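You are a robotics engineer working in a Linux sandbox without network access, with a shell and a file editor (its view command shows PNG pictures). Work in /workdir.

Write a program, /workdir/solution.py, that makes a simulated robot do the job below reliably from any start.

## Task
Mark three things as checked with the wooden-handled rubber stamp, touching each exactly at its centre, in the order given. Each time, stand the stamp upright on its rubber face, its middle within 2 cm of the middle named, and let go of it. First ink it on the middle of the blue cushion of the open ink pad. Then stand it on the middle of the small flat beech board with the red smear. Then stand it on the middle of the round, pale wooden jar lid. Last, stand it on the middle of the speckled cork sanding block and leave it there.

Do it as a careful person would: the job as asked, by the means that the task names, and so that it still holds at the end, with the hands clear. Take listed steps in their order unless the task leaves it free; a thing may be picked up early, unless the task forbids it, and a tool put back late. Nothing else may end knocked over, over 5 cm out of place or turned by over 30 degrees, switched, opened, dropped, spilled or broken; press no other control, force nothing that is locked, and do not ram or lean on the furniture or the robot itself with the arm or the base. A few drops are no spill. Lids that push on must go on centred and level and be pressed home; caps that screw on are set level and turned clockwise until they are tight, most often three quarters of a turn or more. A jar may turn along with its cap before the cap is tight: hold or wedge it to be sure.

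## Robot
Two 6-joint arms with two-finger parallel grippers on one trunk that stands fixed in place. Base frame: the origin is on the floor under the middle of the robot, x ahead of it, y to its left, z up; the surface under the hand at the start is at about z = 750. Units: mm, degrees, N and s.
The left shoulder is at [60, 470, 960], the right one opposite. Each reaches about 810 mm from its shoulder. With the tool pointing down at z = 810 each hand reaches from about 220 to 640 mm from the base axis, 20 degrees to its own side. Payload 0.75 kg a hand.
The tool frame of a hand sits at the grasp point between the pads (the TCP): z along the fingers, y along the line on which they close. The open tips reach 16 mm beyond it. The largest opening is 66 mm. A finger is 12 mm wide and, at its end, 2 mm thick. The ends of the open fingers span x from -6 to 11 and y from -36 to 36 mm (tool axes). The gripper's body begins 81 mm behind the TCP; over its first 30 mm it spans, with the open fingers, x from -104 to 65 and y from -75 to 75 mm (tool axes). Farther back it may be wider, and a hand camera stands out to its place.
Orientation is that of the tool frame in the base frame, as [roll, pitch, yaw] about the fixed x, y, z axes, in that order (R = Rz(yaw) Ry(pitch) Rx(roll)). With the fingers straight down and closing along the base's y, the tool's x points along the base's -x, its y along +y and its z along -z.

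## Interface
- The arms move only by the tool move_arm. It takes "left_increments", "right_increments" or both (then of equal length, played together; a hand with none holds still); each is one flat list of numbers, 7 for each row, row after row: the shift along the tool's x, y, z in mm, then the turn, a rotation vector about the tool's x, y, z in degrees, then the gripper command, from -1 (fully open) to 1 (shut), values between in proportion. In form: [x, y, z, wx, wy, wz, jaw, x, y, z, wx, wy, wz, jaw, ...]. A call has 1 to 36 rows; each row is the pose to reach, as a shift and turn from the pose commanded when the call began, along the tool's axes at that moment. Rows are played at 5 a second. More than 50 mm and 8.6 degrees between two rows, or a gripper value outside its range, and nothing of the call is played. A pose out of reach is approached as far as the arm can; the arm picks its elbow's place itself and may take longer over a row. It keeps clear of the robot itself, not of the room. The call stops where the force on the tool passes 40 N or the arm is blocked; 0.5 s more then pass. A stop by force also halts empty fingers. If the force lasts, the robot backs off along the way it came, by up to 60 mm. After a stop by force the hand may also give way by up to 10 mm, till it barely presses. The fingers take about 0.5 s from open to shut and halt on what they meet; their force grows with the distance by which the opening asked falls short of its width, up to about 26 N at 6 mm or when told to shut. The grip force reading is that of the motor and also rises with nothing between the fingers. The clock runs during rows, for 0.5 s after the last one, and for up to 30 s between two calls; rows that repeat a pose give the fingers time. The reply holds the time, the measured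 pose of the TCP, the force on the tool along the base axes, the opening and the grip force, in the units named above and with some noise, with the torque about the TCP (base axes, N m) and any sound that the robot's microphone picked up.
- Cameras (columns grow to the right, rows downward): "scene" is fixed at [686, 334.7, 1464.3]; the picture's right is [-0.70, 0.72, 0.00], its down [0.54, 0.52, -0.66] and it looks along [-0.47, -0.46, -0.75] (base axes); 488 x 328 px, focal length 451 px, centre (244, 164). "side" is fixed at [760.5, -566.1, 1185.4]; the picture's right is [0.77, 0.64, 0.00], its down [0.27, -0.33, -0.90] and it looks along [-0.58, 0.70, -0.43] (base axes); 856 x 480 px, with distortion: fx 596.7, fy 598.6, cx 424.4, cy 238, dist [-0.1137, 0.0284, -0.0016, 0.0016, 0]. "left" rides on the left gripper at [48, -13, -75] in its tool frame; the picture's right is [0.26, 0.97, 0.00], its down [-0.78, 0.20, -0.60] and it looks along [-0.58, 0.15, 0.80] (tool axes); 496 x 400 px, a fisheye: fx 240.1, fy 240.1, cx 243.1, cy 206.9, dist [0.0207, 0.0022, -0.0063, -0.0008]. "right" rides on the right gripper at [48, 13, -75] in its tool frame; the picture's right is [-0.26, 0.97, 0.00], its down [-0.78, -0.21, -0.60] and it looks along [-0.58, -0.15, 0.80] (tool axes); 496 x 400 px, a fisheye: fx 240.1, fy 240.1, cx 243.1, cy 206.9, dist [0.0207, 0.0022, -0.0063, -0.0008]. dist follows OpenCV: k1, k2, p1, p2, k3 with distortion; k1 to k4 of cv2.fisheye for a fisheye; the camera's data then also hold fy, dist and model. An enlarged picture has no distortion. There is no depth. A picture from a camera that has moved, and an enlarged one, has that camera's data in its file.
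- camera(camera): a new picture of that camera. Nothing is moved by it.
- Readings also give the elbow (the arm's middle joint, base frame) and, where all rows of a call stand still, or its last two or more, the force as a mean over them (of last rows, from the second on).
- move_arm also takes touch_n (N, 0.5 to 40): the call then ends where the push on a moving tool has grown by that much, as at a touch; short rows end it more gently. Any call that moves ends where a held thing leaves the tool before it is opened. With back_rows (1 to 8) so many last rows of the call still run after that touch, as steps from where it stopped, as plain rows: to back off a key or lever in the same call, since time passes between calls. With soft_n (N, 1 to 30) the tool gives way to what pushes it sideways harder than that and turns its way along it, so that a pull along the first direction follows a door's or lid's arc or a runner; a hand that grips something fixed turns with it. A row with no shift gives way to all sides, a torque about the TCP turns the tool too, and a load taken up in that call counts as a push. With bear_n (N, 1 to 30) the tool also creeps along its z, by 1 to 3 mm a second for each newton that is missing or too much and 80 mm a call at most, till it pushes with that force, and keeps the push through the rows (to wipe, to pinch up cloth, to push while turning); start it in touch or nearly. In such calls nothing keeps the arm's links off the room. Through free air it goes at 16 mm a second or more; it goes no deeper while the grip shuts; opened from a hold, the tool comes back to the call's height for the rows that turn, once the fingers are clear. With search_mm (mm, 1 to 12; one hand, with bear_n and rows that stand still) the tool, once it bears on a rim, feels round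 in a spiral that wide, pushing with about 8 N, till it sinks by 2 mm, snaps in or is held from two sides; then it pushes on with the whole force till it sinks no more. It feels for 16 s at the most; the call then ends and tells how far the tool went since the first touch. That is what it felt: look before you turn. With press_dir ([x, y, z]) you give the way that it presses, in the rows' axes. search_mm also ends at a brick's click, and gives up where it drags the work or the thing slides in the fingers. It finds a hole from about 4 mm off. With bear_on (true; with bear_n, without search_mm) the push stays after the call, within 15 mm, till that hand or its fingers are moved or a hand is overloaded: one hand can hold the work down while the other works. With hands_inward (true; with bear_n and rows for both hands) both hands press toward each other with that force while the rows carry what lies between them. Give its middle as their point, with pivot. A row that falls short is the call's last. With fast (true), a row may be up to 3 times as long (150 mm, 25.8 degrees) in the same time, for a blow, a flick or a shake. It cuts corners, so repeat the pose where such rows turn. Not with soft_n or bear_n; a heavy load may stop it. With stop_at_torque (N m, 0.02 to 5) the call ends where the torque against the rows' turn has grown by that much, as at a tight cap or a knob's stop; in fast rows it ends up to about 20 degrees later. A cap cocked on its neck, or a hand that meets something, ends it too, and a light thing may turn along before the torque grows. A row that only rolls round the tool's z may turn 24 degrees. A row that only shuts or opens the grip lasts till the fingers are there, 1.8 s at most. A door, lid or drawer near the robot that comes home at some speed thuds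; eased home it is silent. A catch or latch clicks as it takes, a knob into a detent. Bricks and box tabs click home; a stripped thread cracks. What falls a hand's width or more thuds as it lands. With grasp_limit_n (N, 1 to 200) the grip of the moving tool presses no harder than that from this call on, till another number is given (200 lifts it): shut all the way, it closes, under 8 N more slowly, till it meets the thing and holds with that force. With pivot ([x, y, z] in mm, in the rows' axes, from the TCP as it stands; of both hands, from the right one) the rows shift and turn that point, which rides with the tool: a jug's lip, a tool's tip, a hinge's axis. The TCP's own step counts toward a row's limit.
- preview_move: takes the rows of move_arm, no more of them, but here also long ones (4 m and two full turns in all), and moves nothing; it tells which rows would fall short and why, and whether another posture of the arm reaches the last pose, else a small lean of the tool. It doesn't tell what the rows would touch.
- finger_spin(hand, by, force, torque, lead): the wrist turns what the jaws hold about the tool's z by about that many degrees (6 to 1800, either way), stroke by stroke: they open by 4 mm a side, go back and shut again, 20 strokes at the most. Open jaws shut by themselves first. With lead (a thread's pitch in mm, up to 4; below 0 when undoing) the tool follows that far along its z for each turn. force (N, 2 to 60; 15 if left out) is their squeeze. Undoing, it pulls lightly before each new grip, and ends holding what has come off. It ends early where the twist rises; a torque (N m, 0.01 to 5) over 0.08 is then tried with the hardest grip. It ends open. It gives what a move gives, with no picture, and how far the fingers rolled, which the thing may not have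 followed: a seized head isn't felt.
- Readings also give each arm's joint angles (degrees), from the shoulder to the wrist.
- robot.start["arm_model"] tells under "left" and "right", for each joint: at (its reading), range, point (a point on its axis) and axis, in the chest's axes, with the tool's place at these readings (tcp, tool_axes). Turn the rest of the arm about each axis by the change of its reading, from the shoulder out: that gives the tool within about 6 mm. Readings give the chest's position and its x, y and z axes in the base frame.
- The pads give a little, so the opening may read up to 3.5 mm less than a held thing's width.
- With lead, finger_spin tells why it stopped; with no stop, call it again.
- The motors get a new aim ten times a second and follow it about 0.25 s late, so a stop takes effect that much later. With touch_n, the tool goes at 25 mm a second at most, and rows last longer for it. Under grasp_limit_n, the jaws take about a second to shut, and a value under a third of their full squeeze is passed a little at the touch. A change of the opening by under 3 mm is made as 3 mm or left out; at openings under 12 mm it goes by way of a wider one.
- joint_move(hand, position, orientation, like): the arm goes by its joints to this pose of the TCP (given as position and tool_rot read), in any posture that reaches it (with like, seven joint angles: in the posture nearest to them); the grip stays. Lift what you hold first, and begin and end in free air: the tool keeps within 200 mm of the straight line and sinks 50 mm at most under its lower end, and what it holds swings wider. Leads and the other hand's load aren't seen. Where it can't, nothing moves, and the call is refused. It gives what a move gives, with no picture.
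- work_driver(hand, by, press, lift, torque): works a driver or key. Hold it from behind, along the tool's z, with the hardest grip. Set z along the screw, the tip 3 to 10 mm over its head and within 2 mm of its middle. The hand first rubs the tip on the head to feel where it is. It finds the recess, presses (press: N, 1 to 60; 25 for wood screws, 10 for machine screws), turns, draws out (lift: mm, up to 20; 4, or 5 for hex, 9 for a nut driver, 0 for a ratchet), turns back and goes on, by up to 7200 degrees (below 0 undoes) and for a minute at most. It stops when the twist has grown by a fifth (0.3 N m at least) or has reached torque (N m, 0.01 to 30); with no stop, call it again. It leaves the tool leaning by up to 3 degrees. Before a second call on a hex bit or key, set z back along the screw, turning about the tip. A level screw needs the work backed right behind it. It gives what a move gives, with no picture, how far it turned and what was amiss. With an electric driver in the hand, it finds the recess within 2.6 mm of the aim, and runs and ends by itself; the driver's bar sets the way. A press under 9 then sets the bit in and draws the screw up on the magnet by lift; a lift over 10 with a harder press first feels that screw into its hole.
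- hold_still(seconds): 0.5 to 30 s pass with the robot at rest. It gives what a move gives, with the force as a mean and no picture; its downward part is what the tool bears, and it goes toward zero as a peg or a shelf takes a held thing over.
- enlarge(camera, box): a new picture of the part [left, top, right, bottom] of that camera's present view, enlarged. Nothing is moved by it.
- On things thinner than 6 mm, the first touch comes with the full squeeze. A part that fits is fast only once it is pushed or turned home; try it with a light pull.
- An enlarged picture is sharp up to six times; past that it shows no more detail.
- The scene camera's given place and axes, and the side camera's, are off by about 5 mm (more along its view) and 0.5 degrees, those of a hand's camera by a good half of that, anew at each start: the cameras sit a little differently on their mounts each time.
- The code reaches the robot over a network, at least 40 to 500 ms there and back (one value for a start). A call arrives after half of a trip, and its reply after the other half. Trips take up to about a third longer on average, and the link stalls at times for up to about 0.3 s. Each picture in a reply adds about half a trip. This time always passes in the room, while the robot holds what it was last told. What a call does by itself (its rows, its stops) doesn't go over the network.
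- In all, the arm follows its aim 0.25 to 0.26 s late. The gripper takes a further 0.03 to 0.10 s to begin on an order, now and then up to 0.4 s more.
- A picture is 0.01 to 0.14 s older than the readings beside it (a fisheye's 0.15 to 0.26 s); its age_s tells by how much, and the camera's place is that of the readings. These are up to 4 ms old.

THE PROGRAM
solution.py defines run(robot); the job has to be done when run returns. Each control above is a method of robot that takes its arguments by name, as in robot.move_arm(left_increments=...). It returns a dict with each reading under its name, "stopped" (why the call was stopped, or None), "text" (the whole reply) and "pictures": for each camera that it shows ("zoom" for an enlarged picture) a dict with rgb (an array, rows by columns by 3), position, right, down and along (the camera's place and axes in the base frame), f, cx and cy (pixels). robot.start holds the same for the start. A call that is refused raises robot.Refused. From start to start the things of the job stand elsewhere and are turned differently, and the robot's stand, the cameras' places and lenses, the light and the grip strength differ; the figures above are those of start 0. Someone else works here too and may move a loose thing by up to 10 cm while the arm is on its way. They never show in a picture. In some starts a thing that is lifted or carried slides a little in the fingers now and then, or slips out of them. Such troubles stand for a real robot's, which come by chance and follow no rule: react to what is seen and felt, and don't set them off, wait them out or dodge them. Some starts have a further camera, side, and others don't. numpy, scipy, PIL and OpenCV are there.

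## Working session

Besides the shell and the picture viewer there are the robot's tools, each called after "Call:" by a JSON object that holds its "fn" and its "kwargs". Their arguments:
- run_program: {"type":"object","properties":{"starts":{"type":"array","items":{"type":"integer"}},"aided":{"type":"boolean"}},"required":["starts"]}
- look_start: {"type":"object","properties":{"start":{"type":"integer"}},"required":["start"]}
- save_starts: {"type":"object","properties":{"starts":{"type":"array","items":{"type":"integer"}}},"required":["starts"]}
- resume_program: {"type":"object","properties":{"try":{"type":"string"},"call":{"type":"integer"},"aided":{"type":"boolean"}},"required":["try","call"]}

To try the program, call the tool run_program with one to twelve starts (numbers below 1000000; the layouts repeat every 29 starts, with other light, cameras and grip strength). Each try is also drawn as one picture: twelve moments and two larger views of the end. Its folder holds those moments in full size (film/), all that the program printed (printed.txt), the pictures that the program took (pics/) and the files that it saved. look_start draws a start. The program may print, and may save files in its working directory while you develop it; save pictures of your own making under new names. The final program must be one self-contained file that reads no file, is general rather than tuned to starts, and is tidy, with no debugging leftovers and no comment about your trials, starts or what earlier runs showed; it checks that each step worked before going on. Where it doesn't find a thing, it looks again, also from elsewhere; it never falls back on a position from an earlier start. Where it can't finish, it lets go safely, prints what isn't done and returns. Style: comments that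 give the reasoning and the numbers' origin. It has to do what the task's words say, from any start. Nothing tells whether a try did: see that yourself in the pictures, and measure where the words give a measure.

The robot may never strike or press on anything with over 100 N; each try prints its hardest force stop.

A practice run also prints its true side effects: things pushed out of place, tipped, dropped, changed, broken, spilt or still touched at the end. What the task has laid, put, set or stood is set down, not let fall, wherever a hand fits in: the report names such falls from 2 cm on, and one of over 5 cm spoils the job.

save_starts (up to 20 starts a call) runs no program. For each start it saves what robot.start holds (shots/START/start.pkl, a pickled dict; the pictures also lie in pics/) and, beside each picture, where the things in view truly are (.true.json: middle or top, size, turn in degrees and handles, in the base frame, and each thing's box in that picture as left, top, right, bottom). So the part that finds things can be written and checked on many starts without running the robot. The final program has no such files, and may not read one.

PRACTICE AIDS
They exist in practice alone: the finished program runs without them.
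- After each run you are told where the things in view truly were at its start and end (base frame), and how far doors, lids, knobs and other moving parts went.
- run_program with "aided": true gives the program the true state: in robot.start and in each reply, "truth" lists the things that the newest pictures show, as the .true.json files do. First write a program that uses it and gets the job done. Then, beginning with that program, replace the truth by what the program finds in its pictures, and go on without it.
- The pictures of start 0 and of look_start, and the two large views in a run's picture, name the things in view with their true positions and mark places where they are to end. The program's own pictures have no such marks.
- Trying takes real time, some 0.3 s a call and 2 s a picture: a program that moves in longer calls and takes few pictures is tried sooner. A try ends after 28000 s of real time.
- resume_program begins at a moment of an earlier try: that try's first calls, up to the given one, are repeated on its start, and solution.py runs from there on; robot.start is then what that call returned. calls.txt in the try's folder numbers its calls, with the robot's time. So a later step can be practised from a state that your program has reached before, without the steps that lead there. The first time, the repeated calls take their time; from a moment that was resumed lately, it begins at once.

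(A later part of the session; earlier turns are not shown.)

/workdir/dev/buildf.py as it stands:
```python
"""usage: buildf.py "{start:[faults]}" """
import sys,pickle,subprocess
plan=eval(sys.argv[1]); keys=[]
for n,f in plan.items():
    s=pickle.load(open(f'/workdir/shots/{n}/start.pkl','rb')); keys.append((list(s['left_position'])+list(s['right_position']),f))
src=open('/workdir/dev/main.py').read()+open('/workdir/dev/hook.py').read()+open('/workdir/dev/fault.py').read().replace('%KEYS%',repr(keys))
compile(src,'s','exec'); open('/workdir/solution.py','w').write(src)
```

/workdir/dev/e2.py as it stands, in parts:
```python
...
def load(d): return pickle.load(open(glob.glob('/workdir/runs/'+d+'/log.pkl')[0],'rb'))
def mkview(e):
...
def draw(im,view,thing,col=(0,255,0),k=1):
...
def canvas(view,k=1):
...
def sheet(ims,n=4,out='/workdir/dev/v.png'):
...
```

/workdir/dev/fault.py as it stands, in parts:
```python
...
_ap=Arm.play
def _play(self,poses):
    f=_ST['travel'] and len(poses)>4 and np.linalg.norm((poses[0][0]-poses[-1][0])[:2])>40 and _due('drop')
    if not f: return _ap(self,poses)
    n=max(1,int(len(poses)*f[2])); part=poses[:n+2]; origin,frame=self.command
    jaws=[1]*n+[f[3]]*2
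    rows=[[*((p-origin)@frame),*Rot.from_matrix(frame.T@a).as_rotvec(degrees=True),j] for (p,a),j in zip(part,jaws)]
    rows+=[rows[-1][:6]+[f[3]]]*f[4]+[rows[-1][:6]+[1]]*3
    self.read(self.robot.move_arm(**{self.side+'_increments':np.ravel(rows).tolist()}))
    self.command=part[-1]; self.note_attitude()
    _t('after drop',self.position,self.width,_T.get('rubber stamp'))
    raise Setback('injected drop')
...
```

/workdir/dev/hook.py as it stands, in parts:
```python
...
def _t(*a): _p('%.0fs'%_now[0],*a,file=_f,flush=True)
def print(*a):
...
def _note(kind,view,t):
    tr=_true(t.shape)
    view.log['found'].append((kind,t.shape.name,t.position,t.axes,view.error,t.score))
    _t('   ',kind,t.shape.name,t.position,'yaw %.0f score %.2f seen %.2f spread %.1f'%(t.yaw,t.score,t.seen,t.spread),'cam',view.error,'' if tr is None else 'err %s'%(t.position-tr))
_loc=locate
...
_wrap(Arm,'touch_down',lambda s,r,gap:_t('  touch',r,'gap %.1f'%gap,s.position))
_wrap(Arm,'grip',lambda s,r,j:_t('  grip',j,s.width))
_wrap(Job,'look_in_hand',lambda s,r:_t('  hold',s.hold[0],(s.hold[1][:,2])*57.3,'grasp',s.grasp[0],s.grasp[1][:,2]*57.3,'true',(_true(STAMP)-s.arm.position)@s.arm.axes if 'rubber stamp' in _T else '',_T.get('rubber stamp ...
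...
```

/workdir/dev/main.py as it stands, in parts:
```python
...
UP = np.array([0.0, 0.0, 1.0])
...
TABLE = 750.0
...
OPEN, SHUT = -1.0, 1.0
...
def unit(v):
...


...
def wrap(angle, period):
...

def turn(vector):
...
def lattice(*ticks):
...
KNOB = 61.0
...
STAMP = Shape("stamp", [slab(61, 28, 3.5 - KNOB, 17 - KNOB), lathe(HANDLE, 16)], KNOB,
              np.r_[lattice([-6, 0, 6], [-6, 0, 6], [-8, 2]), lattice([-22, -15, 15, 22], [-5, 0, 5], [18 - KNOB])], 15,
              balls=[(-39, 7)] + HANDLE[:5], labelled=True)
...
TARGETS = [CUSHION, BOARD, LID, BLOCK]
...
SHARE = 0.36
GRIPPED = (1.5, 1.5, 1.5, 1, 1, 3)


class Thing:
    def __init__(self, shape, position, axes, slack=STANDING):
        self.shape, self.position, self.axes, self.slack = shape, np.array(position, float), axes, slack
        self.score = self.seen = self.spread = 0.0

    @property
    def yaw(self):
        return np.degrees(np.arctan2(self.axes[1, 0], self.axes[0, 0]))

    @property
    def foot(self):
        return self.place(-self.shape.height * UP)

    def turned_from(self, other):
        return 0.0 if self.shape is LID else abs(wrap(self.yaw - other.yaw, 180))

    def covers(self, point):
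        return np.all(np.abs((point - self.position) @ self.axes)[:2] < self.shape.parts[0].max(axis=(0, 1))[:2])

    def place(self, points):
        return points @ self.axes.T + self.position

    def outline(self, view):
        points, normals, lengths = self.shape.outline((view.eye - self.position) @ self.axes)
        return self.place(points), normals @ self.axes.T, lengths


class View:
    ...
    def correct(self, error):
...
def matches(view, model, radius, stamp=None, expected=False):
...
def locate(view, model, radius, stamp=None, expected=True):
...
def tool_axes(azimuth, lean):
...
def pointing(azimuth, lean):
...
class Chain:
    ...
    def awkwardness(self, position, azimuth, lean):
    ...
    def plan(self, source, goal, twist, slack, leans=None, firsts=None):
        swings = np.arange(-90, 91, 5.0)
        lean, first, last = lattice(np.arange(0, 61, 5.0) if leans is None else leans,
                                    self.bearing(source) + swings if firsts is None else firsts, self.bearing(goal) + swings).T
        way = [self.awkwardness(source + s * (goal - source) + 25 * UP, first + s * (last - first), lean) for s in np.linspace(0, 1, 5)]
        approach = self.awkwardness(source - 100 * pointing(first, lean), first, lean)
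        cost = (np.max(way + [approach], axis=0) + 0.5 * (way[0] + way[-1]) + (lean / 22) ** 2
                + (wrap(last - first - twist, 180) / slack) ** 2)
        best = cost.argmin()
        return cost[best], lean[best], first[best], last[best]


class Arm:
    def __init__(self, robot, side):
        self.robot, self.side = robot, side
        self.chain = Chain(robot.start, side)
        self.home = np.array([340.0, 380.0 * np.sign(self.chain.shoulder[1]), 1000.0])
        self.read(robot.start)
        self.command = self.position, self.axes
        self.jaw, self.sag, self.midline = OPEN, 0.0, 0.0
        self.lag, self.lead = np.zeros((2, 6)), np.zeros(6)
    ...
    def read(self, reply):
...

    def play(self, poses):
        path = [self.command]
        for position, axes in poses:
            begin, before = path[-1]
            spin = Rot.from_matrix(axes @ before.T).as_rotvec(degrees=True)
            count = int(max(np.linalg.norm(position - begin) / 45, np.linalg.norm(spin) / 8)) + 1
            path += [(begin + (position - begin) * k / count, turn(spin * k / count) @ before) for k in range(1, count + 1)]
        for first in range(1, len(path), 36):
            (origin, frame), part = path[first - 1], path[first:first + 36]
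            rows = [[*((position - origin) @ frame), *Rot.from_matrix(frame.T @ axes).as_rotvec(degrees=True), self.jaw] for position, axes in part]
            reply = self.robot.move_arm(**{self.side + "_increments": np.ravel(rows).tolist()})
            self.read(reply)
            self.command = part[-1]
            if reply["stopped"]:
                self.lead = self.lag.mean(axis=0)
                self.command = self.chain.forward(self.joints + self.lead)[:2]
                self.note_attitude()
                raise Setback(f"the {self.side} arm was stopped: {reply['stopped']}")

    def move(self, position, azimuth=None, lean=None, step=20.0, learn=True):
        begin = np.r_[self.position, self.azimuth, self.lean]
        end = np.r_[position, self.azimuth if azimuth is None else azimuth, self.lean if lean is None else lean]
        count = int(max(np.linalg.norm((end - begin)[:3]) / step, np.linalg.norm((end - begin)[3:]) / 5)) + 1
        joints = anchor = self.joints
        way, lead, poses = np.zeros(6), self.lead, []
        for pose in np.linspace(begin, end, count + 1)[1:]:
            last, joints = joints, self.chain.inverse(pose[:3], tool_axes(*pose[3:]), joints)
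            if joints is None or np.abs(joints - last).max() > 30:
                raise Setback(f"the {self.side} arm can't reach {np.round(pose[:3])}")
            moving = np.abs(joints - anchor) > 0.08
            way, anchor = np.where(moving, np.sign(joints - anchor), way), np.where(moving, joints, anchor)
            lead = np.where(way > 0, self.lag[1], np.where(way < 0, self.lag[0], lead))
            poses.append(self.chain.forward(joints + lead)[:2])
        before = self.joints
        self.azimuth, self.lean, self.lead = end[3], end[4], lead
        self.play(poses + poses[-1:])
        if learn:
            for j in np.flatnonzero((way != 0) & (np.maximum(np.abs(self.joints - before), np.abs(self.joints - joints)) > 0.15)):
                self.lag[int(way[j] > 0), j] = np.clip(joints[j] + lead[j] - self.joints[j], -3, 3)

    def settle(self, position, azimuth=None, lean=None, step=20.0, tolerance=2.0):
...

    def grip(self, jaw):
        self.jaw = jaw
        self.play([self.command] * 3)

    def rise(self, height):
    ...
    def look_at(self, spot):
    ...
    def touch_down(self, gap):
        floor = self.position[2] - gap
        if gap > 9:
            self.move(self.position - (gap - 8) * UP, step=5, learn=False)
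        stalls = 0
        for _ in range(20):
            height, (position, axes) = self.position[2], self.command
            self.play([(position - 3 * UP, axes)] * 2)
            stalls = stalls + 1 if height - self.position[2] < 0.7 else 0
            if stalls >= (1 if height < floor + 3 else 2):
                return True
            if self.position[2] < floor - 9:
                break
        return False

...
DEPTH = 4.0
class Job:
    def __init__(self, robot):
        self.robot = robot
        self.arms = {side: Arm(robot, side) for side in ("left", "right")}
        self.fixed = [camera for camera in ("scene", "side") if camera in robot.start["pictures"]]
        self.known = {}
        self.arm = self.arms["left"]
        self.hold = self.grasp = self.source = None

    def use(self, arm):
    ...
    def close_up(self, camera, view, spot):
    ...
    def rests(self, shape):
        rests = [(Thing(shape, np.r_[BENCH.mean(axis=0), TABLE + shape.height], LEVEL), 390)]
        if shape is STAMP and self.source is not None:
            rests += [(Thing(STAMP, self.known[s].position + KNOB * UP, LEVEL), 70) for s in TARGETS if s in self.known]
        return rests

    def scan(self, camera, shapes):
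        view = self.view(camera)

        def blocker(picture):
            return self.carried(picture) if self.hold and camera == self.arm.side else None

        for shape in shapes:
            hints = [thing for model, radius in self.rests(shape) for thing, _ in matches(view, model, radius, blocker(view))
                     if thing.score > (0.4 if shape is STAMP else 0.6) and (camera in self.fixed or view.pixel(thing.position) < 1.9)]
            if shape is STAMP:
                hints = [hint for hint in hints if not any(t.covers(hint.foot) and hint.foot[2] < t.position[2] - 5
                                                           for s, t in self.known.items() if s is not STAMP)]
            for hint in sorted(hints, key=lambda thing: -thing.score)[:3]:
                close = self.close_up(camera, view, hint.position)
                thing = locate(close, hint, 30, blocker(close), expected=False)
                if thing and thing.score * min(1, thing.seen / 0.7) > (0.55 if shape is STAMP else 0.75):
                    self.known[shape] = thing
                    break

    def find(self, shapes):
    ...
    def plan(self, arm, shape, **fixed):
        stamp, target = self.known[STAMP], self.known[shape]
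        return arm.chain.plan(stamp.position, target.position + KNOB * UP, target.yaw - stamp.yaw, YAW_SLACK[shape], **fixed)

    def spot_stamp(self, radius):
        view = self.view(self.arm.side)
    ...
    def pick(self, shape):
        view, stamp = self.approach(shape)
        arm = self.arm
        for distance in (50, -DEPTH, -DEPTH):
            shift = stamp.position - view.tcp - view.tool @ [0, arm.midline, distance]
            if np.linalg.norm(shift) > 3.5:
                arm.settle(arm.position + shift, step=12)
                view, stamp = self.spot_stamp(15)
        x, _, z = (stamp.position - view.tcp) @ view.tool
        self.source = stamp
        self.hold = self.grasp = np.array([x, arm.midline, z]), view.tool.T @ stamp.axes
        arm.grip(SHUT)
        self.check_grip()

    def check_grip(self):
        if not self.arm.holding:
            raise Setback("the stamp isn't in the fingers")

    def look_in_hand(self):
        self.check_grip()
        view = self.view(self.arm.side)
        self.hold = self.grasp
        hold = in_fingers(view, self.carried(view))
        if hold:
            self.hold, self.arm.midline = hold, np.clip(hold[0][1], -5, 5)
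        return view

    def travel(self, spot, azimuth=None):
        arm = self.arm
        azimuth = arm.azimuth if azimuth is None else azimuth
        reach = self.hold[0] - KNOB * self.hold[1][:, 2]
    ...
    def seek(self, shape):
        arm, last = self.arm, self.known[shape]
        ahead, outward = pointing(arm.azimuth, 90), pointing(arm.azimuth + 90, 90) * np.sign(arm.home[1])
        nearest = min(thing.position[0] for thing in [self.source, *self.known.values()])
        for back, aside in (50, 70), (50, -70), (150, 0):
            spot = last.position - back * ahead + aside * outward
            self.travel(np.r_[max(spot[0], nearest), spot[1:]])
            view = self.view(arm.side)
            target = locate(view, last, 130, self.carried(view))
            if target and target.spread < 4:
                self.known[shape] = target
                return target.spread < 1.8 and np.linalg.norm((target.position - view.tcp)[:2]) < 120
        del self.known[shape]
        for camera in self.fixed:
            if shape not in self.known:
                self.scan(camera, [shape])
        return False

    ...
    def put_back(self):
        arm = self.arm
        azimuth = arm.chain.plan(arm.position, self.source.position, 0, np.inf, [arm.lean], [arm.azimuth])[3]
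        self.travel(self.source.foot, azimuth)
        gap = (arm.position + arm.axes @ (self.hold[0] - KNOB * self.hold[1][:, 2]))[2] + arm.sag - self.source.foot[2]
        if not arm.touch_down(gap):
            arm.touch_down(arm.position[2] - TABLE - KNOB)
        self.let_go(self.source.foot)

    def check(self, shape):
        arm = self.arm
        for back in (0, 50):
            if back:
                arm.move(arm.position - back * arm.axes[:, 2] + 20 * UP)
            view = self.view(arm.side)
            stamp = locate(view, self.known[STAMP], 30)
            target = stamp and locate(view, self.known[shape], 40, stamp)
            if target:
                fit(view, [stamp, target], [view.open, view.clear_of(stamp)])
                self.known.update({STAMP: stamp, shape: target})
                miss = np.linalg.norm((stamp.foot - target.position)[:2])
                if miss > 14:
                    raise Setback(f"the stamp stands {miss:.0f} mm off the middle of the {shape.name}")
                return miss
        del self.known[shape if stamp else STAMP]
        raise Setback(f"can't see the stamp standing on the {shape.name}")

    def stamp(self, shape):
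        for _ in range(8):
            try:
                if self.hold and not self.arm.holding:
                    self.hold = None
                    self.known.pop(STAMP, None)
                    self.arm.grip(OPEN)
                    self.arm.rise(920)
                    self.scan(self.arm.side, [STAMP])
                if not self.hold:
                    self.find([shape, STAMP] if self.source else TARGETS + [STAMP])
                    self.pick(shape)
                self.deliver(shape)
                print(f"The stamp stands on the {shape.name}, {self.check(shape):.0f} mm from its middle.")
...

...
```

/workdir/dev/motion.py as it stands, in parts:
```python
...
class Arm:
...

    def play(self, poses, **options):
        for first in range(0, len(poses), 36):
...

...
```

View /workdir/dev/v.png

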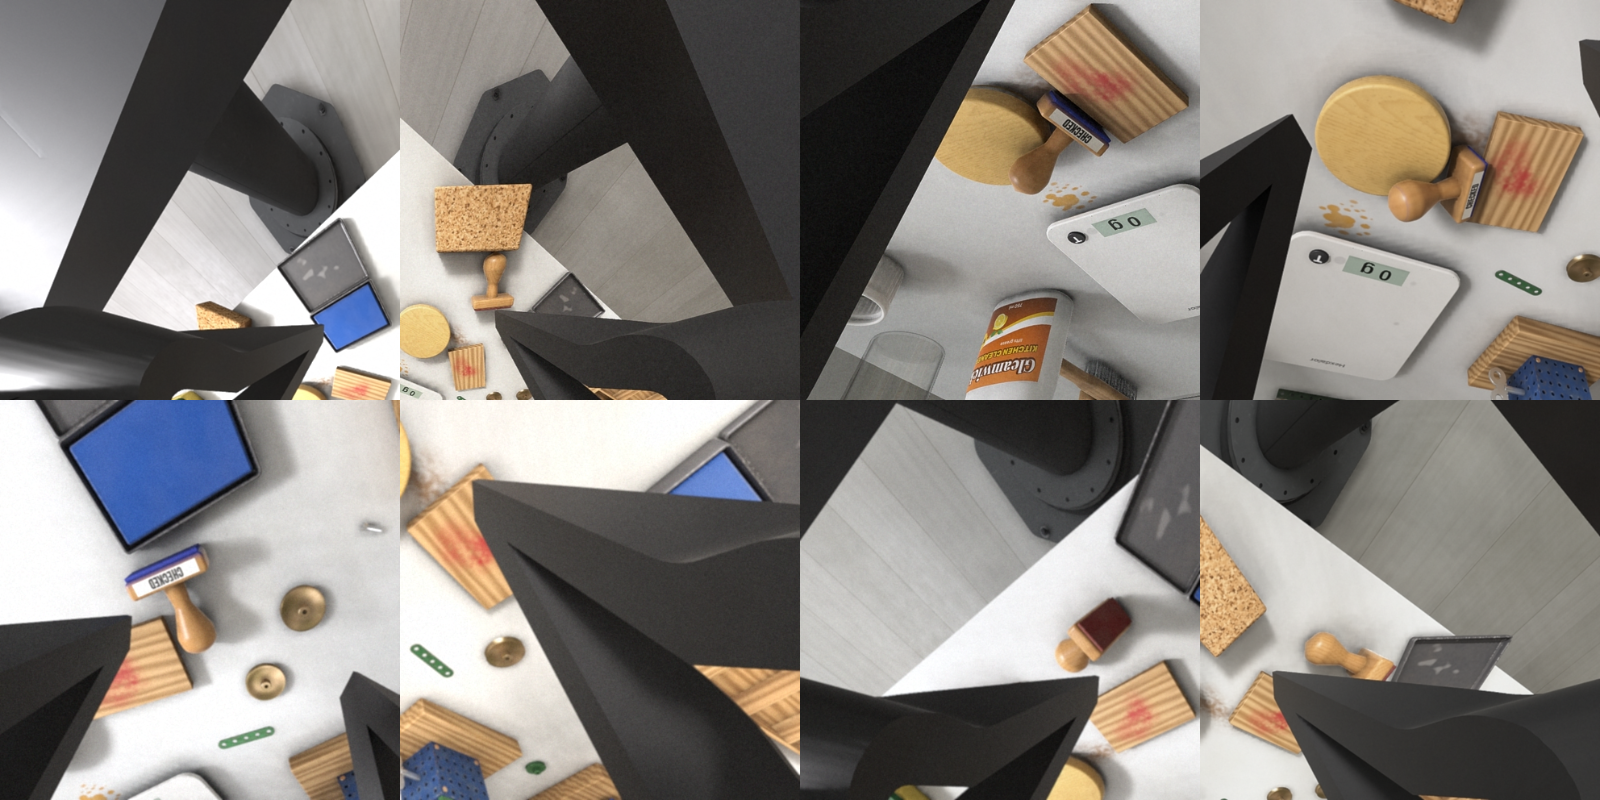

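```bash
cd /workdir/dev; cat > t42.py <<'E'
from e2 import *
import time
FALLEN=(30,30,8,15,15,20)
POSES=[((90,0,0),15.5),((0,108,0),15.5),((72,0,0),30),((55,0,0),45),((20,0,0),62),((0,0,0),61)]
ims=[]
for d in ('017_start0','017_start2','017_start7','017_start9'):
    L=load(d)
    for e in L[-4:]:
        v=mkview(e); t=e['truth']['rubber stamp']; k=np.array(t['handles'][0]); up=unit(k-t['c'])
        t0=time.time(); F=[]
        for rot,z in POSES:
            m=Thing(STAMP,[k[0]+20,k[1]-20,TABLE+z],turn(rot),FALLEN)
            F+=[(th,err,rot) for th,err in matches(v,m,90)]
        F.sort(key=lambda f:-f[0].score)
        print(d,e['tag'][-8:],'%.1fs'%(time.time()-t0),' | '.join('%.2f d%.0f z%.0f a%.0f %s'%(th.score,np.linalg.norm((th.position-k)[:2]),th.position[2]-k[2],np.degrees(np.arccos(th.axes[:,2]@up)),rot[:2]) for th,err,rot in F[:4]))
        if 'close' in e['tag']:
            im=canvas(v)
            if F: v.correct(F[0][1]); draw(im,v,F[0][0])
            ims.append(cv2.resize(im,(400,400)))
sheet(ims,4)
E
python3 t42.py
```

```text
017_start0 mp/_find 0.9s 
017_start0 close_up 0.8s 0.19 d41 z45 a97 (20, 0)
017_start0 mp/_find 3.2s 0.86 d1 z0 a5 (90, 0) | 0.80 d7 z14 a17 (72, 0) | 0.74 d1 z0 a12 (0, 108) | 0.73 d8 z-1 a17 (0, 108)
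017_start0 close_up 2.7s 0.88 d1 z0 a5 (90, 0) | 0.85 d4 z12 a12 (72, 0) | 0.77 d2 z0 a12 (0, 108) | 0.66 d16 z1 a15 (90, 0)
017_start2 mp/_find 2.6s 0.65 d44 z-31 a57 (0, 108) | 0.59 d43 z-30 a51 (0, 108) | 0.58 d30 z-29 a57 (0, 108) | 0.55 d7 z-0 a113 (55, 0)
017_start2 close_up 2.3s 0.72 d4 z-14 a3 (72, 0) | 0.64 d5 z-1 a5 (55, 0) | 0.58 d47 z-31 a55 (0, 108) | 0.56 d45 z-31 a55 (0, 108)
017_start2 mp/_find 3.4s 0.66 d15 z-14 a16 (72, 0) | 0.65 d17 z-26 a56 (0, 108) | 0.63 d19 z-27 a55 (0, 108) | 0.55 d6 z-14 a11 (72, 0)
017_start2 close_up 3.0s 0.72 d8 z0 a8 (55, 0) | 0.67 d9 z-12 a10 (72, 0) | 0.64 d36 z-31 a65 (0, 108) | 0.62 d11 z-12 a9 (72, 0)
017_start7 mp/_find 2.1s 0.61 d63 z45 a115 (20, 0) | 0.59 d73 z46 a116 (20, 0) | 0.56 d17 z43 a92 (20, 0) | 0.55 d73 z30 a142 (55, 0)
017_start7 close_up 2.0s 0.65 d14 z39 a93 (0, 0) | 0.62 d15 z42 a92 (20, 0) | 0.56 d14 z11 a14 (72, 0) | 0.51 d17 z-1 a6 (90, 0)
017_start7 mp/_find 1.0s 0.59 d83 z-1 a80 (0, 108) | 0.58 d84 z-0 a81 (0, 108) | 0.56 d78 z-0 a81 (0, 108) | 0.46 d115 z45 a99 (0, 0)
017_start7 close_up 0.9s 0.34 d65 z1 a80 (0, 108) | 0.33 d73 z-2 a23 (90, 0) | 0.33 d120 z47 a105 (20, 0) | 0.33 d72 z-2 a36 (0, 108)
017_start9 mp/_find 2.7s 0.62 d6 z-0 a14 (0, 108) | 0.53 d75 z28 a111 (55, 0) | 0.53 d64 z-0 a6 (0, 108) | 0.47 d107 z-1 a52 (0, 108)
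017_start9 close_up 2.3s 0.56 d8 z-0 a19 (0, 108) | 0.53 d11 z1 a4 (0, 108) | 0.47 d9 z0 a7 (0, 108) | 0.45 d9 z0 a8 (0, 108)
017_start9 mp/_find 2.7s 0.63 d45 z-1 a145 (0, 108) | 0.56 d8 z-1 a7 (0, 108) | 0.56 d7 z45 a100 (0, 0) | 0.48 d114 z46 a106 (0, 0)
017_start9 close_up 2.2s 0.70 d5 z-3 a8 (0, 108) | 0.63 d15 z45 a104 (0, 0) | 0.62 d8 z45 a101 (0, 0) | 0.61 d7 z45 a96 (20, 0)
```

View /workdir/dev/v.png

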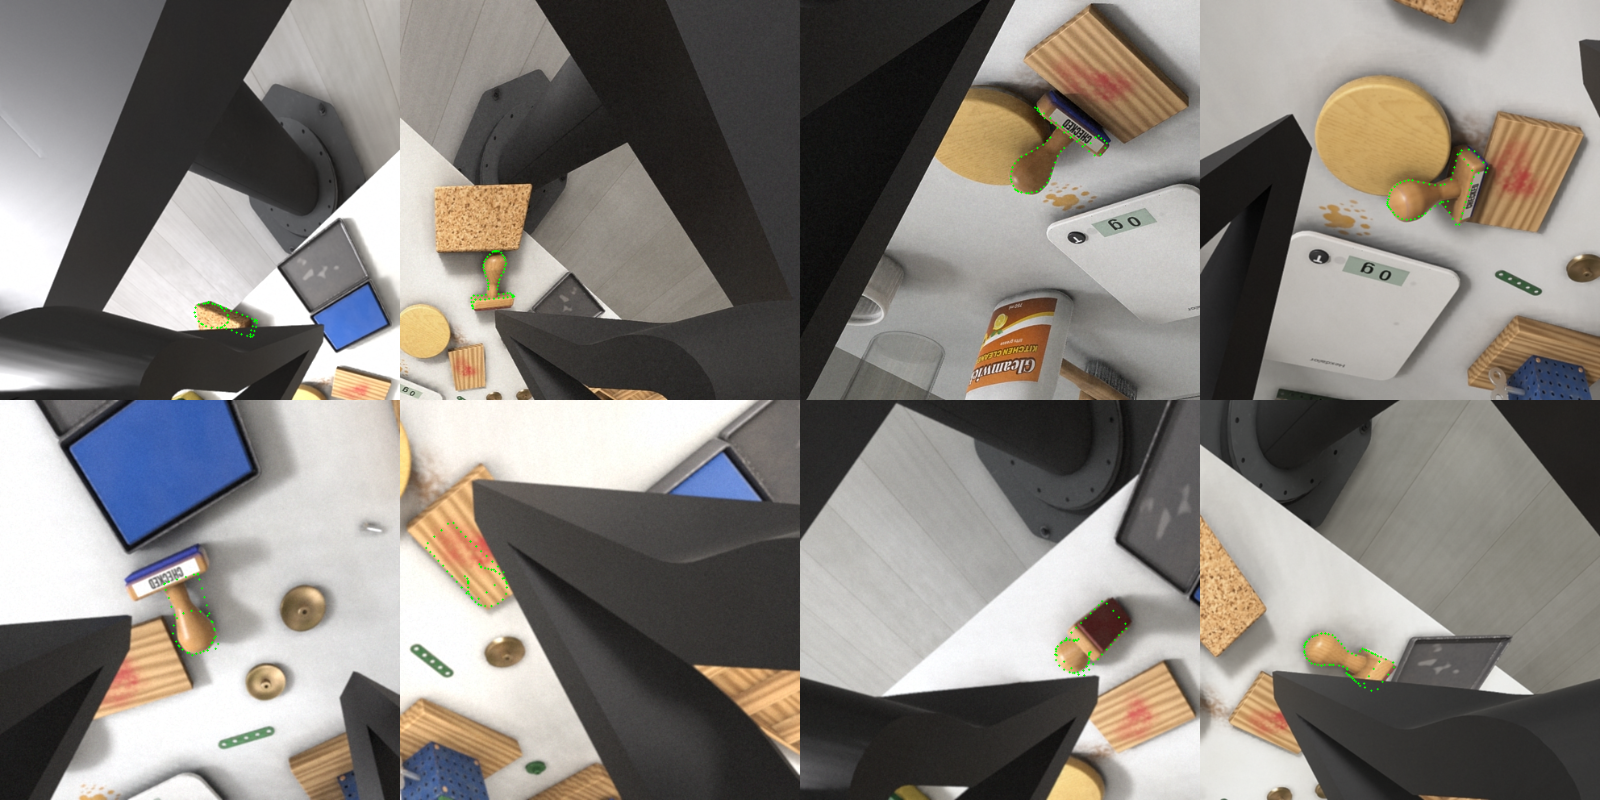

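```bash
cd /workdir; cp dev/main.py dev/main_v2.py; python3 - <<'E'
p='dev/main.py'; s=open(p).read()
def rep(a,b):
    global s
    assert s.count(a)==1,(a,s.count(a)); s=s.replace(a,b)
rep("np.clip(joints[j] + lead[j] - self.joints[j], -3, 3)","np.clip(joints[j] + lead[j] - self.joints[j], -4, 4)")
rep("""GRIPPED = (1.5, 1.5, 1.5, 1, 1, 3)
""","""GRIPPED = (1.5, 1.5, 1.5, 1, 1, 3)
TUMBLED = (30, 30, 8, 15, 15, 20)
FALLS = [((90, 0, 0), 15.5), ((0, 108, 0), 15.5), ((75, 0, 0), 29), ((55, 0, 0), 45), ((90, 0, 0), 42), ((15, 0, 0), 65)]
UNWIND = 35.0
""")
rep("""    def turned_from(self, other):""","""    @property
    def fallen(self):
        return self.axes[2, 2] < 0.8

    def turned_from(self, other):""")
rep("""        return cost[best], lean[best], first[best], last[best]
""","""        return cost[best], lean[best], first[best], last[best]

    def plan_raising(self, stamp, leans=None, firsts=None):
        lean, azimuth = lattice(np.arange(-15, 36, 5.0) if leans is None else leans, np.arange(-130, 131, 5.0) if firsts is None else firsts).T
        way = [self.awkwardness(stamp.position + 85 * UP, azimuth, lean + more) for more in np.linspace(0, UNWIND, 3)]
        approach = self.awkwardness(stamp.position - 100 * pointing(azimuth, lean), azimuth, lean)
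        heading = np.degrees(np.arctan2(stamp.axes[1, 2], stamp.axes[0, 2]))
        cost = np.max(way + [approach], axis=0) + (lean / 22) ** 2 + (wrap(azimuth - heading, 180) / 4) ** 2
        best = cost.argmin()
        return cost[best], lean[best], azimuth[best], azimuth[best]
""")
rep("""    def play(self, poses):""","""    def play(self, poses, **options):""")
rep("""np.ravel(rows).tolist()})""","""np.ravel(rows).tolist()}, **options)""")
rep("""    def grip(self, jaw):
        self.jaw = jaw
        self.play([self.command] * 3)
""","""    def grip(self, jaw, force=200):
        self.jaw = jaw
        self.play([self.command] * (3 if force > 8 else 10), grasp_limit_n=force)
""")
rep("""        self.hold = self.grasp = self.source = None
""","""        self.hold = self.grasp = self.source = self.lost = None
""")
rep("""        return rests
""","""        if shape is STAMP and self.lost is not None:
            rests += [(Thing(STAMP, np.r_[self.lost[:2], TABLE + height], turn(tilt), TUMBLED), 110) for tilt, height in FALLS]
        return rests
""")
rep("""            for hint in sorted(hints, key=lambda thing: -thing.score)[:3]:
                close = self.close_up(camera, view, hint.position)
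                thing = locate(close, hint, 30, blocker(close), expected=False)
                if thing and thing.score * min(1, thing.seen / 0.7) > (0.55 if shape is STAMP else 0.75):
                    self.known[shape] = thing
                    break
""","""            best = 0.55 if shape is STAMP else 0.75
            for hint in sorted(hints, key=lambda thing: -thing.score)[:3 if self.lost is None else 6]:
                close = self.close_up(camera, view, hint.position)
                thing = locate(close, hint, 30, blocker(close), expected=False)
                if thing and thing.score * min(1, thing.seen / 0.7) > best:
                    self.known[shape], best = thing, thing.score * min(1, thing.seen / 0.7)
                    if best > 0.8:
                        break
""")
rep("""        stamp, target = self.known[STAMP], self.known[shape]
""","""        stamp, target = self.known[STAMP], self.known[shape]
        if stamp.fallen and not self.hold:
            return arm.chain.plan_raising(stamp, **fixed)
""")
rep("""        for distance in (50, -DEPTH, -DEPTH):""","""        depth = -7.0 if stamp.fallen else DEPTH
        for distance in (50, -depth, -depth):""")
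rep("""        self.source = stamp
""","""        self.source = stamp.foot - 14 * stamp.fallen * UP
""")
rep("""        arm.grip(SHUT)
        self.check_grip()
""","""        arm.grip(SHUT)
        self.check_grip()
        if stamp.fallen:
            self.swing_upright(stamp)

    def swing_upright(self, stamp):
        arm = self.arm
        foot_ahead = stamp.axes[:, 2] @ pointing(arm.azimuth, 90) < 0
        wound, unwound = (arm.lean + UNWIND, arm.lean) if foot_ahead else (arm.lean, arm.lean + UNWIND)
        upright = Rot.align_vectors(UP, stamp.axes[:, 2])[0].as_matrix() @ stamp.axes
        self.hold = self.grasp = self.grasp[0], tool_axes(arm.azimuth, unwound).T @ upright
        above = arm.position + 85 * UP
        arm.settle(above, step=12, tolerance=6)
        arm.grip(SHUT, force=1)
        arm.move(above, lean=wound)
        arm.grip(SHUT)
        arm.move(above, lean=unwound)
        self.check_grip()
""")
rep("""min(thing.position[0] for thing in [self.source, *self.known.values()])""","""min(self.source[0], *(thing.position[0] for thing in self.known.values()))""")
rep("""arm.chain.plan(arm.position, self.source.position, 0,""","""arm.chain.plan(arm.position, self.source + KNOB * UP, 0,""")
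s=s.replace("self.source.foot","self.source")
rep("""                    self.hold = None
                    self.known.pop(STAMP, None)
                    self.arm.grip(OPEN)
                    self.arm.rise(920)
                    self.scan(self.arm.side, [STAMP])
""","""                    self.hold, self.lost = None, self.arm.position
                    self.known.pop(STAMP, None)
                    self.arm.grip(OPEN)
                    self.arm.look_at(np.r_[self.lost[:2], TABLE])
                    self.scan(self.arm.side, TARGETS + [STAMP])
""")
rep("""[shape, STAMP] if self.source else TARGETS""","""[shape, STAMP] if self.source is not None else TARGETS""")
rep("""        del self.known[shape if stamp else STAMP]
""","""        self.lost = self.known.pop(shape if stamp else STAMP).position
""")
rep("""                return True
            except Setback as reason:""","""                self.lost = None
                return True
            except (Setback, self.robot.Refused) as reason:""")
open(p,'w').write(s)
p='dev/fault.py'; s=open(p).read()
rep("def _play(self,poses):","def _play(self,poses,**k):"); rep("return _ap(self,poses)","return _ap(self,poses,**k)")
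open(p,'w').write(s)
p='dev/hook.py'; s=open(p).read()
rep("""'yaw %.0f score""","""'tilt %.0f'%np.degrees(np.arccos(min(1,t.axes[2,2]))),'yaw %.0f score""")
rep("""_t('  grip',j,s.width))""","""_t('  grip',j,s.width,'true tilt',_T.get('rubber stamp',{}).get('tilt')))""")
open(p,'w').write(s)
E
python3 dev/buildf.py "{n:[('drop',k,[.3,.5,.7,.15][(k+n)%4],0.0,0) for k in range((n%3),4)][:1] for n in (0,2,7,9)}"
```

```text
(no output)
```

Call:
{"fn": "run_program", "kwargs": {"starts": [0,2,7,9], "aided": true}}

```text
start 0: the program ran to its end; ended at 246 s after 202 calls; force stops 0; side effects: none; picture: runs/018_start0/film.png
truly, at the start (base frame, mm): rubber stamp middle [396.0, -32.0, 789.0], turned -90.0 degrees; ink pad top [390.0, 80.0, 764.0], turned 82.0 degrees; beech base board middle [511.0, 16.0, 756.0], turned -138.0 degrees; lid middle [480.0, -110.0, 763.0], turned -90.0 degrees; sanding block middle [315.0, -116.0, 765.0], turned -66.0 degrees; ink pad middle [354.0, 85.0, 758.0], turned 82.0 degrees; sponge middle [370.0, -350.0, 766.0]; kitchen scale tare button middle [624.0, -125.0, 769.0], slid to -0.0 (shut 0.0, open 2.0); large brass pulley middle [510.0, 190.0, 756.0], turned -82.0 degrees; large brass pulley middle [555.0, 130.0, 756.0], turned -104.0 degrees; long steel bolt middle [482.0, 260.0, 753.0], turned 50.0 degrees; windmill sails middle [679.0, 180.0, 959.0], turned to -0.0 degrees (shut 0.0, open 360.0); spray bottle trigger middle [740.0, -233.0, 975.0], turned to -0.0 degrees (shut 0.0, open 20.0); green five-hole strip middle [605.0, 80.0, 750.0], turned -102.0 degrees; oil dish middle [590.0, -400.0, 773.0], turned -90.0 degrees; spray bottle middle [740.0, -270.0, 885.0], turned -90.0 degrees
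truly, at the end (base frame, mm): rubber stamp middle [318.0, -116.0, 819.0], turned -75.0 degrees; ink pad top [390.0, 81.0, 764.0], turned 83.0 degrees; beech base board middle [511.0, 16.0, 756.0], turned -138.0 degrees; lid middle [480.0, -110.0, 763.0], turned -90.0 degrees; sanding block middle [315.0, -116.0, 765.0], turned -66.0 degrees; sponge middle [370.0, -350.0, 766.0]; wooden sorting tray middle [400.0, 430.0, 763.0], turned -90.0 degrees; cleaning cloth middle [403.0, -504.0, 751.0], its own corners [[304.0, -411.0, 751.0], [308.0, -598.0, 751.0], [496.0, -595.0, 751.0], [492.0, -408.0, 751.0]], 100% lying open; green five-hole strip middle [424.0, 519.0, 754.0], turned -82.0 degrees; red five-hole strip middle [452.0, 520.0, 754.0], turned -96.0 degrees; long steel bolt middle [482.0, 260.0, 753.0], turned 50.0 degrees; pick-up magnet middle [550.0, 490.0, 764.0], turned -90.0 degrees; oil dish middle [590.0, -400.0, 773.0], turned -90.0 degrees; large brass pulley middle [510.0, 190.0, 756.0], turned -82.0 degrees; green triangular bracket middle [455.0, 618.0, 756.0], turned -55.0 degrees; ink pad middle [354.0, 86.0, 758.0], turned 83.0 degrees
truly, parts that move: kitchen scale tare button slides from 0 (shut) to 2 (open) mm: -0 at the start, -0 to -0 on the way, -0 at the end; windmill sails turns from 0 (shut) to 360 (open) degrees: -0 at the start, -0 to -0 on the way, -0 at the end; spray bottle trigger turns from 0 (shut) to 20 (open) degrees: -0 at the start, -0 to -0 on the way, -0 at the end; winding key turns from 0 (shut) to 360 (open) degrees: 0 at the start, 0 to 0 on the way, 0 at the end
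FAULT ('drop', 0, 0.3, 0.0, 0)
Trying again: injected drop.
Trying again: the stamp isn't where it was.
Trying again: the stamp isn't where it was.
Trying again: the stamp isn't where it was.
seen/true 4/5 2/3 4/7 2/3 lag [0.5 2.4 1.  0.9 0.8 0.9]

start 2: the program ran to its end; ended at 216 s after 133 calls; force stops 0; side effects: none; picture: runs/018_start2/film.png
truly, at the start (base frame, mm): rubber stamp middle [417.0, 9.0, 789.0], turned -90.0 degrees; ink pad top [353.0, 203.0, 764.0], turned -94.0 degrees; beech base board middle [526.0, 5.0, 756.0], turned -168.0 degrees; lid middle [530.0, -110.0, 763.0], turned -90.0 degrees; sanding block middle [372.0, -136.0, 765.0], turned 3.0 degrees; ink pad middle [389.0, 201.0, 758.0], turned -94.0 degrees; long steel bolt middle [532.0, 260.0, 753.0], turned 50.0 degrees; sponge middle [420.0, -350.0, 766.0]; large brass pulley middle [560.0, 190.0, 756.0], turned -82.0 degrees; large brass pulley middle [605.0, 130.0, 756.0], turned -104.0 degrees; wooden sorting tray middle [450.0, 430.0, 763.0], turned -90.0 degrees; windmill sails middle [729.0, 180.0, 959.0], turned to -0.0 degrees (shut 0.0, open 360.0); long steel bolt middle [388.0, 455.0, 757.0], turned -70.0 degrees; green five-hole strip middle [655.0, 80.0, 750.0], turned -102.0 degrees; kitchen scale tare button middle [674.0, -125.0, 769.0], slid to -0.0 (shut 0.0, open 2.0); cleaning cloth middle [453.0, -504.0, 751.0], its own corners [[354.0, -411.0, 751.0], [358.0, -598.0, 751.0], [546.0, -595.0, 751.0], [542.0, -408.0, 751.0]], 100% lying open
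truly, at the end (base frame, mm): rubber stamp middle [372.0, -137.0, 819.0], turned -22.0 degrees; ink pad top [353.0, 203.0, 764.0], turned -94.0 degrees; beech base board middle [526.0, 5.0, 756.0], turned -168.0 degrees; lid middle [530.0, -113.0, 763.0], turned -89.0 degrees; sanding block middle [372.0, -135.0, 765.0], turned 2.0 degrees; sponge middle [420.0, -350.0, 766.0]; long steel bolt middle [388.0, 455.0, 757.0], turned -70.0 degrees; wooden sorting tray middle [450.0, 430.0, 763.0], turned -90.0 degrees; square brass nut middle [385.0, 536.0, 755.0], turned -40.0 degrees; cleaning cloth middle [453.0, -504.0, 751.0], its own corners [[354.0, -411.0, 751.0], [358.0, -598.0, 751.0], [546.0, -595.0, 751.0], [542.0, -408.0, 751.0]], 100% lying open; square brass nut middle [392.0, 545.0, 755.0], turned -80.0 degrees; ink pad middle [389.0, 201.0, 758.0], turned -94.0 degrees; green five-hole strip middle [474.0, 519.0, 754.0], turned -82.0 degrees; red five-hole strip middle [502.0, 520.0, 754.0], turned -96.0 degrees; long steel bolt middle [532.0, 260.0, 753.0], turned 50.0 degrees; pick-up magnet middle [600.0, 490.0, 764.0], turned -90.0 degrees
truly, parts that move: windmill sails turns from 0 (shut) to 360 (open) degrees: -0 at the start, -0 to -0 on the way, -0 at the end; kitchen scale tare button slides from 0 (shut) to 2 (open) mm: -0 at the start, -0 to -0 on the way, -0 at the end; winding key turns from 0 (shut) to 360 (open) degrees: 0 at the start, 0 to 0 on the way, 0 at the end; spray bottle trigger turns from 0 (shut) to 20 (open) degrees: -0 at the start, -0 to -0 on the way, -0 at the end
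FAULT ('drop', 2, 0.3, 0.0, 0)
Trying again: injected drop.
seen/true 4/6 4/6 1/2 1/2 lag [0.4 2.4 1.1 0.7 0.9 0.8]

start 7: the program ran to its end; ended at 169 s after 139 calls; force stops 0; side effects: none; picture: runs/018_start7/film.png
truly, at the start (base frame, mm): rubber stamp middle [332.0, -15.0, 789.0], turned -90.0 degrees; ink pad top [321.0, 152.0, 764.0], turned 86.0 degrees; beech base board middle [425.0, 25.0, 756.0], turned -103.0 degrees; lid middle [430.0, -110.0, 763.0], turned -90.0 degrees; sanding block middle [280.0, -153.0, 765.0], turned 145.0 degrees; ink pad middle [285.0, 155.0, 758.0], turned 86.0 degrees; large brass pulley middle [460.0, 190.0, 756.0], turned -82.0 degrees; long steel bolt middle [432.0, 260.0, 753.0], turned 50.0 degrees; sponge middle [320.0, -350.0, 766.0]; spray bottle trigger middle [690.0, -233.0, 975.0], turned to -0.0 degrees (shut 0.0, open 20.0); large brass pulley middle [505.0, 130.0, 756.0], turned -104.0 degrees; windmill sails middle [629.0, 180.0, 959.0], turned to -0.0 degrees (shut 0.0, open 360.0); kitchen scale tare button middle [574.0, -125.0, 769.0], slid to -0.0 (shut 0.0, open 2.0); oil dish middle [540.0, -400.0, 773.0], turned -90.0 degrees; green five-hole strip middle [555.0, 80.0, 750.0], turned -102.0 degrees; spray bottle middle [690.0, -270.0, 885.0], turned -90.0 degrees
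truly, at the end (base frame, mm): rubber stamp middle [285.0, -153.0, 819.0], turned -51.0 degrees; ink pad top [321.0, 152.0, 764.0], turned 86.0 degrees; beech base board middle [425.0, 25.0, 756.0], turned -103.0 degrees; lid middle [430.0, -110.0, 763.0], turned -90.0 degrees; sanding block middle [280.0, -153.0, 765.0], turned 145.0 degrees; sponge middle [320.0, -350.0, 766.0]; wooden sorting tray middle [350.0, 430.0, 763.0], turned -90.0 degrees; cleaning cloth middle [353.0, -504.0, 751.0], its own corners [[254.0, -410.0, 751.0], [258.0, -598.0, 751.0], [446.0, -595.0, 751.0], [442.0, -408.0, 751.0]], 100% lying open; long steel bolt middle [432.0, 260.0, 753.0], turned 50.0 degrees; pick-up magnet middle [500.0, 490.0, 764.0], turned -90.0 degrees; oil dish middle [540.0, -400.0, 773.0], turned -90.0 degrees; large brass pulley middle [460.0, 190.0, 756.0], turned -82.0 degrees; ink pad middle [285.0, 155.0, 758.0], turned 86.0 degrees; glass storage jar middle [581.0, -536.0, 807.0], turned 50.0 degrees; windmill sails middle [629.0, 180.0, 959.0], turned to -0.0 degrees (shut 0.0, open 360.0); hoist lead screw middle [678.0, 450.0, 880.0], turned to -0.0 degrees (shut 0.0, open 360.0)
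truly, parts that move: spray bottle trigger turns from 0 (shut) to 20 (open) degrees: -0 at the start, -0 to -0 on the way, -0 at the end; windmill sails turns from 0 (shut) to 360 (open) degrees: -0 at the start, -0 to -0 on the way, -0 at the end; kitchen scale tare button slides from 0 (shut) to 2 (open) mm: -0 at the start, -0 to -0 on the way, -0 at the end; winding key turns from 0 (shut) to 360 (open) degrees: 0 at the start, 0 to 0 on the way, 0 at the end; brake lever turns from 0 (shut) to 30 (open) degrees: -0 at the start, -0 to -0 on the way, -0 at the end; hoist lead screw turns from 0 (shut) to 360 (open) degrees: -0 at the start, -0 to -0 on the way, -0 at the end; hoist drive shaft turns from 0 (shut) to 360 (open) degrees: -0 at the start, -0 to -0 on the way, -0 at the end
FAULT ('drop', 1, 0.3, 0.0, 0)
Trying again: injected drop.
seen/true 1/2 3/2 2/3 5/5 lag [0.4 2.4 1.2 0.7 0.8 0.9]

start 9: the program ran to its end; ended at 564 s after 358 calls; force stops 0; side effects: stamp tipped; picture: runs/018_start9/film.png
truly, at the start (base frame, mm): rubber stamp middle [321.0, 13.0, 789.0], turned -90.0 degrees; ink pad top [373.0, 209.0, 764.0], turned 116.0 degrees; beech base board middle [437.0, 40.0, 756.0], turned -92.0 degrees; lid middle [480.0, -110.0, 763.0], turned -90.0 degrees; sanding block middle [358.0, -116.0, 765.0], turned 70.0 degrees; ink pad middle [341.0, 193.0, 758.0], turned 116.0 degrees; sponge middle [370.0, -350.0, 766.0]; long steel bolt middle [482.0, 260.0, 753.0], turned 50.0 degrees; large brass pulley middle [510.0, 190.0, 756.0], turned -82.0 degrees; large brass pulley middle [555.0, 130.0, 756.0], turned -104.0 degrees; windmill sails middle [679.0, 180.0, 959.0], turned to -0.0 degrees (shut 0.0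, open 360.0); kitchen scale tare button middle [624.0, -125.0, 769.0], slid to -0.0 (shut 0.0, open 2.0); wooden sorting tray middle [400.0, 430.0, 763.0], turned -90.0 degrees; green five-hole strip middle [605.0, 80.0, 750.0], turned -102.0 degrees; long steel bolt middle [338.0, 455.0, 757.0], turned -70.0 degrees; spray bottle trigger middle [740.0, -233.0, 975.0], turned to -0.0 degrees (shut 0.0, open 20.0)
truly, at the end (base frame, mm): rubber stamp middle [379.0, 12.0, 772.0], turned 108.0 degrees; ink pad top [373.0, 209.0, 764.0], turned 116.0 degrees; beech base board middle [437.0, 40.0, 756.0], turned -91.0 degrees; lid middle [480.0, -110.0, 763.0], turned -90.0 degrees; sanding block middle [358.0, -116.0, 765.0], turned 70.0 degrees; sponge middle [370.0, -350.0, 766.0]; long steel bolt middle [338.0, 455.0, 757.0], turned -70.0 degrees; wooden sorting tray middle [400.0, 430.0, 763.0], turned -90.0 degrees; cleaning cloth middle [403.0, -504.0, 751.0], its own corners [[304.0, -411.0, 751.0], [308.0, -598.0, 751.0], [496.0, -595.0, 751.0], [492.0, -408.0, 751.0]], 100% lying open; green five-hole strip middle [424.0, 519.0, 754.0], turned -82.0 degrees; ink pad middle [341.0, 193.0, 758.0], turned 116.0 degrees; red five-hole strip middle [452.0, 520.0, 754.0], turned -96.0 degrees; long steel bolt middle [482.0, 260.0, 753.0], turned 50.0 degrees; pick-up magnet middle [550.0, 490.0, 764.0], turned -90.0 degrees; oil dish middle [590.0, -400.0, 773.0], turned -90.0 degrees; large brass pulley middle [510.0, 190.0, 756.0], turned -82.0 degrees
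truly, parts that move: windmill sails turns from 0 (shut) to 360 (open) degrees: -0 at the start, -0 to -0 on the way, -0 at the end; kitchen scale tare button slides from 0 (shut) to 2 (open) mm: -0 at the start, -0 to -0 on the way, -0 at the end; spray bottle trigger turns from 0 (shut) to 20 (open) degrees: -0 at the start, -0 to -0 on the way, -0 at the end; winding key turns from 0 (shut) to 360 (open) degrees: 0 at the start, 0 to 0 on the way, 0 at the end; brake lever turns from 0 (shut) to 30 (open) degrees: -0 at the start, -0 to -0 on the way, -0 at the end
FAULT ('drop', 0, 0.5, 0.0, 0)
Trying again: injected drop.
Trying again: the stamp isn't where it was.
Trying again: the stamp isn't where it was.
Trying again: the stamp isn't where it was.
Trying again: the stamp isn't where it was.
Trying again: the stamp isn't where it was.
Trying again: the stamp isn't where it was.
Trying again: the stamp isn't where it was.
Not done: standing the stamp on the blue cushion, the beech board, the jar lid, the cork block.
seen/true lag [0.5 2.1 1.5 0.7 0.9 1.3]
```

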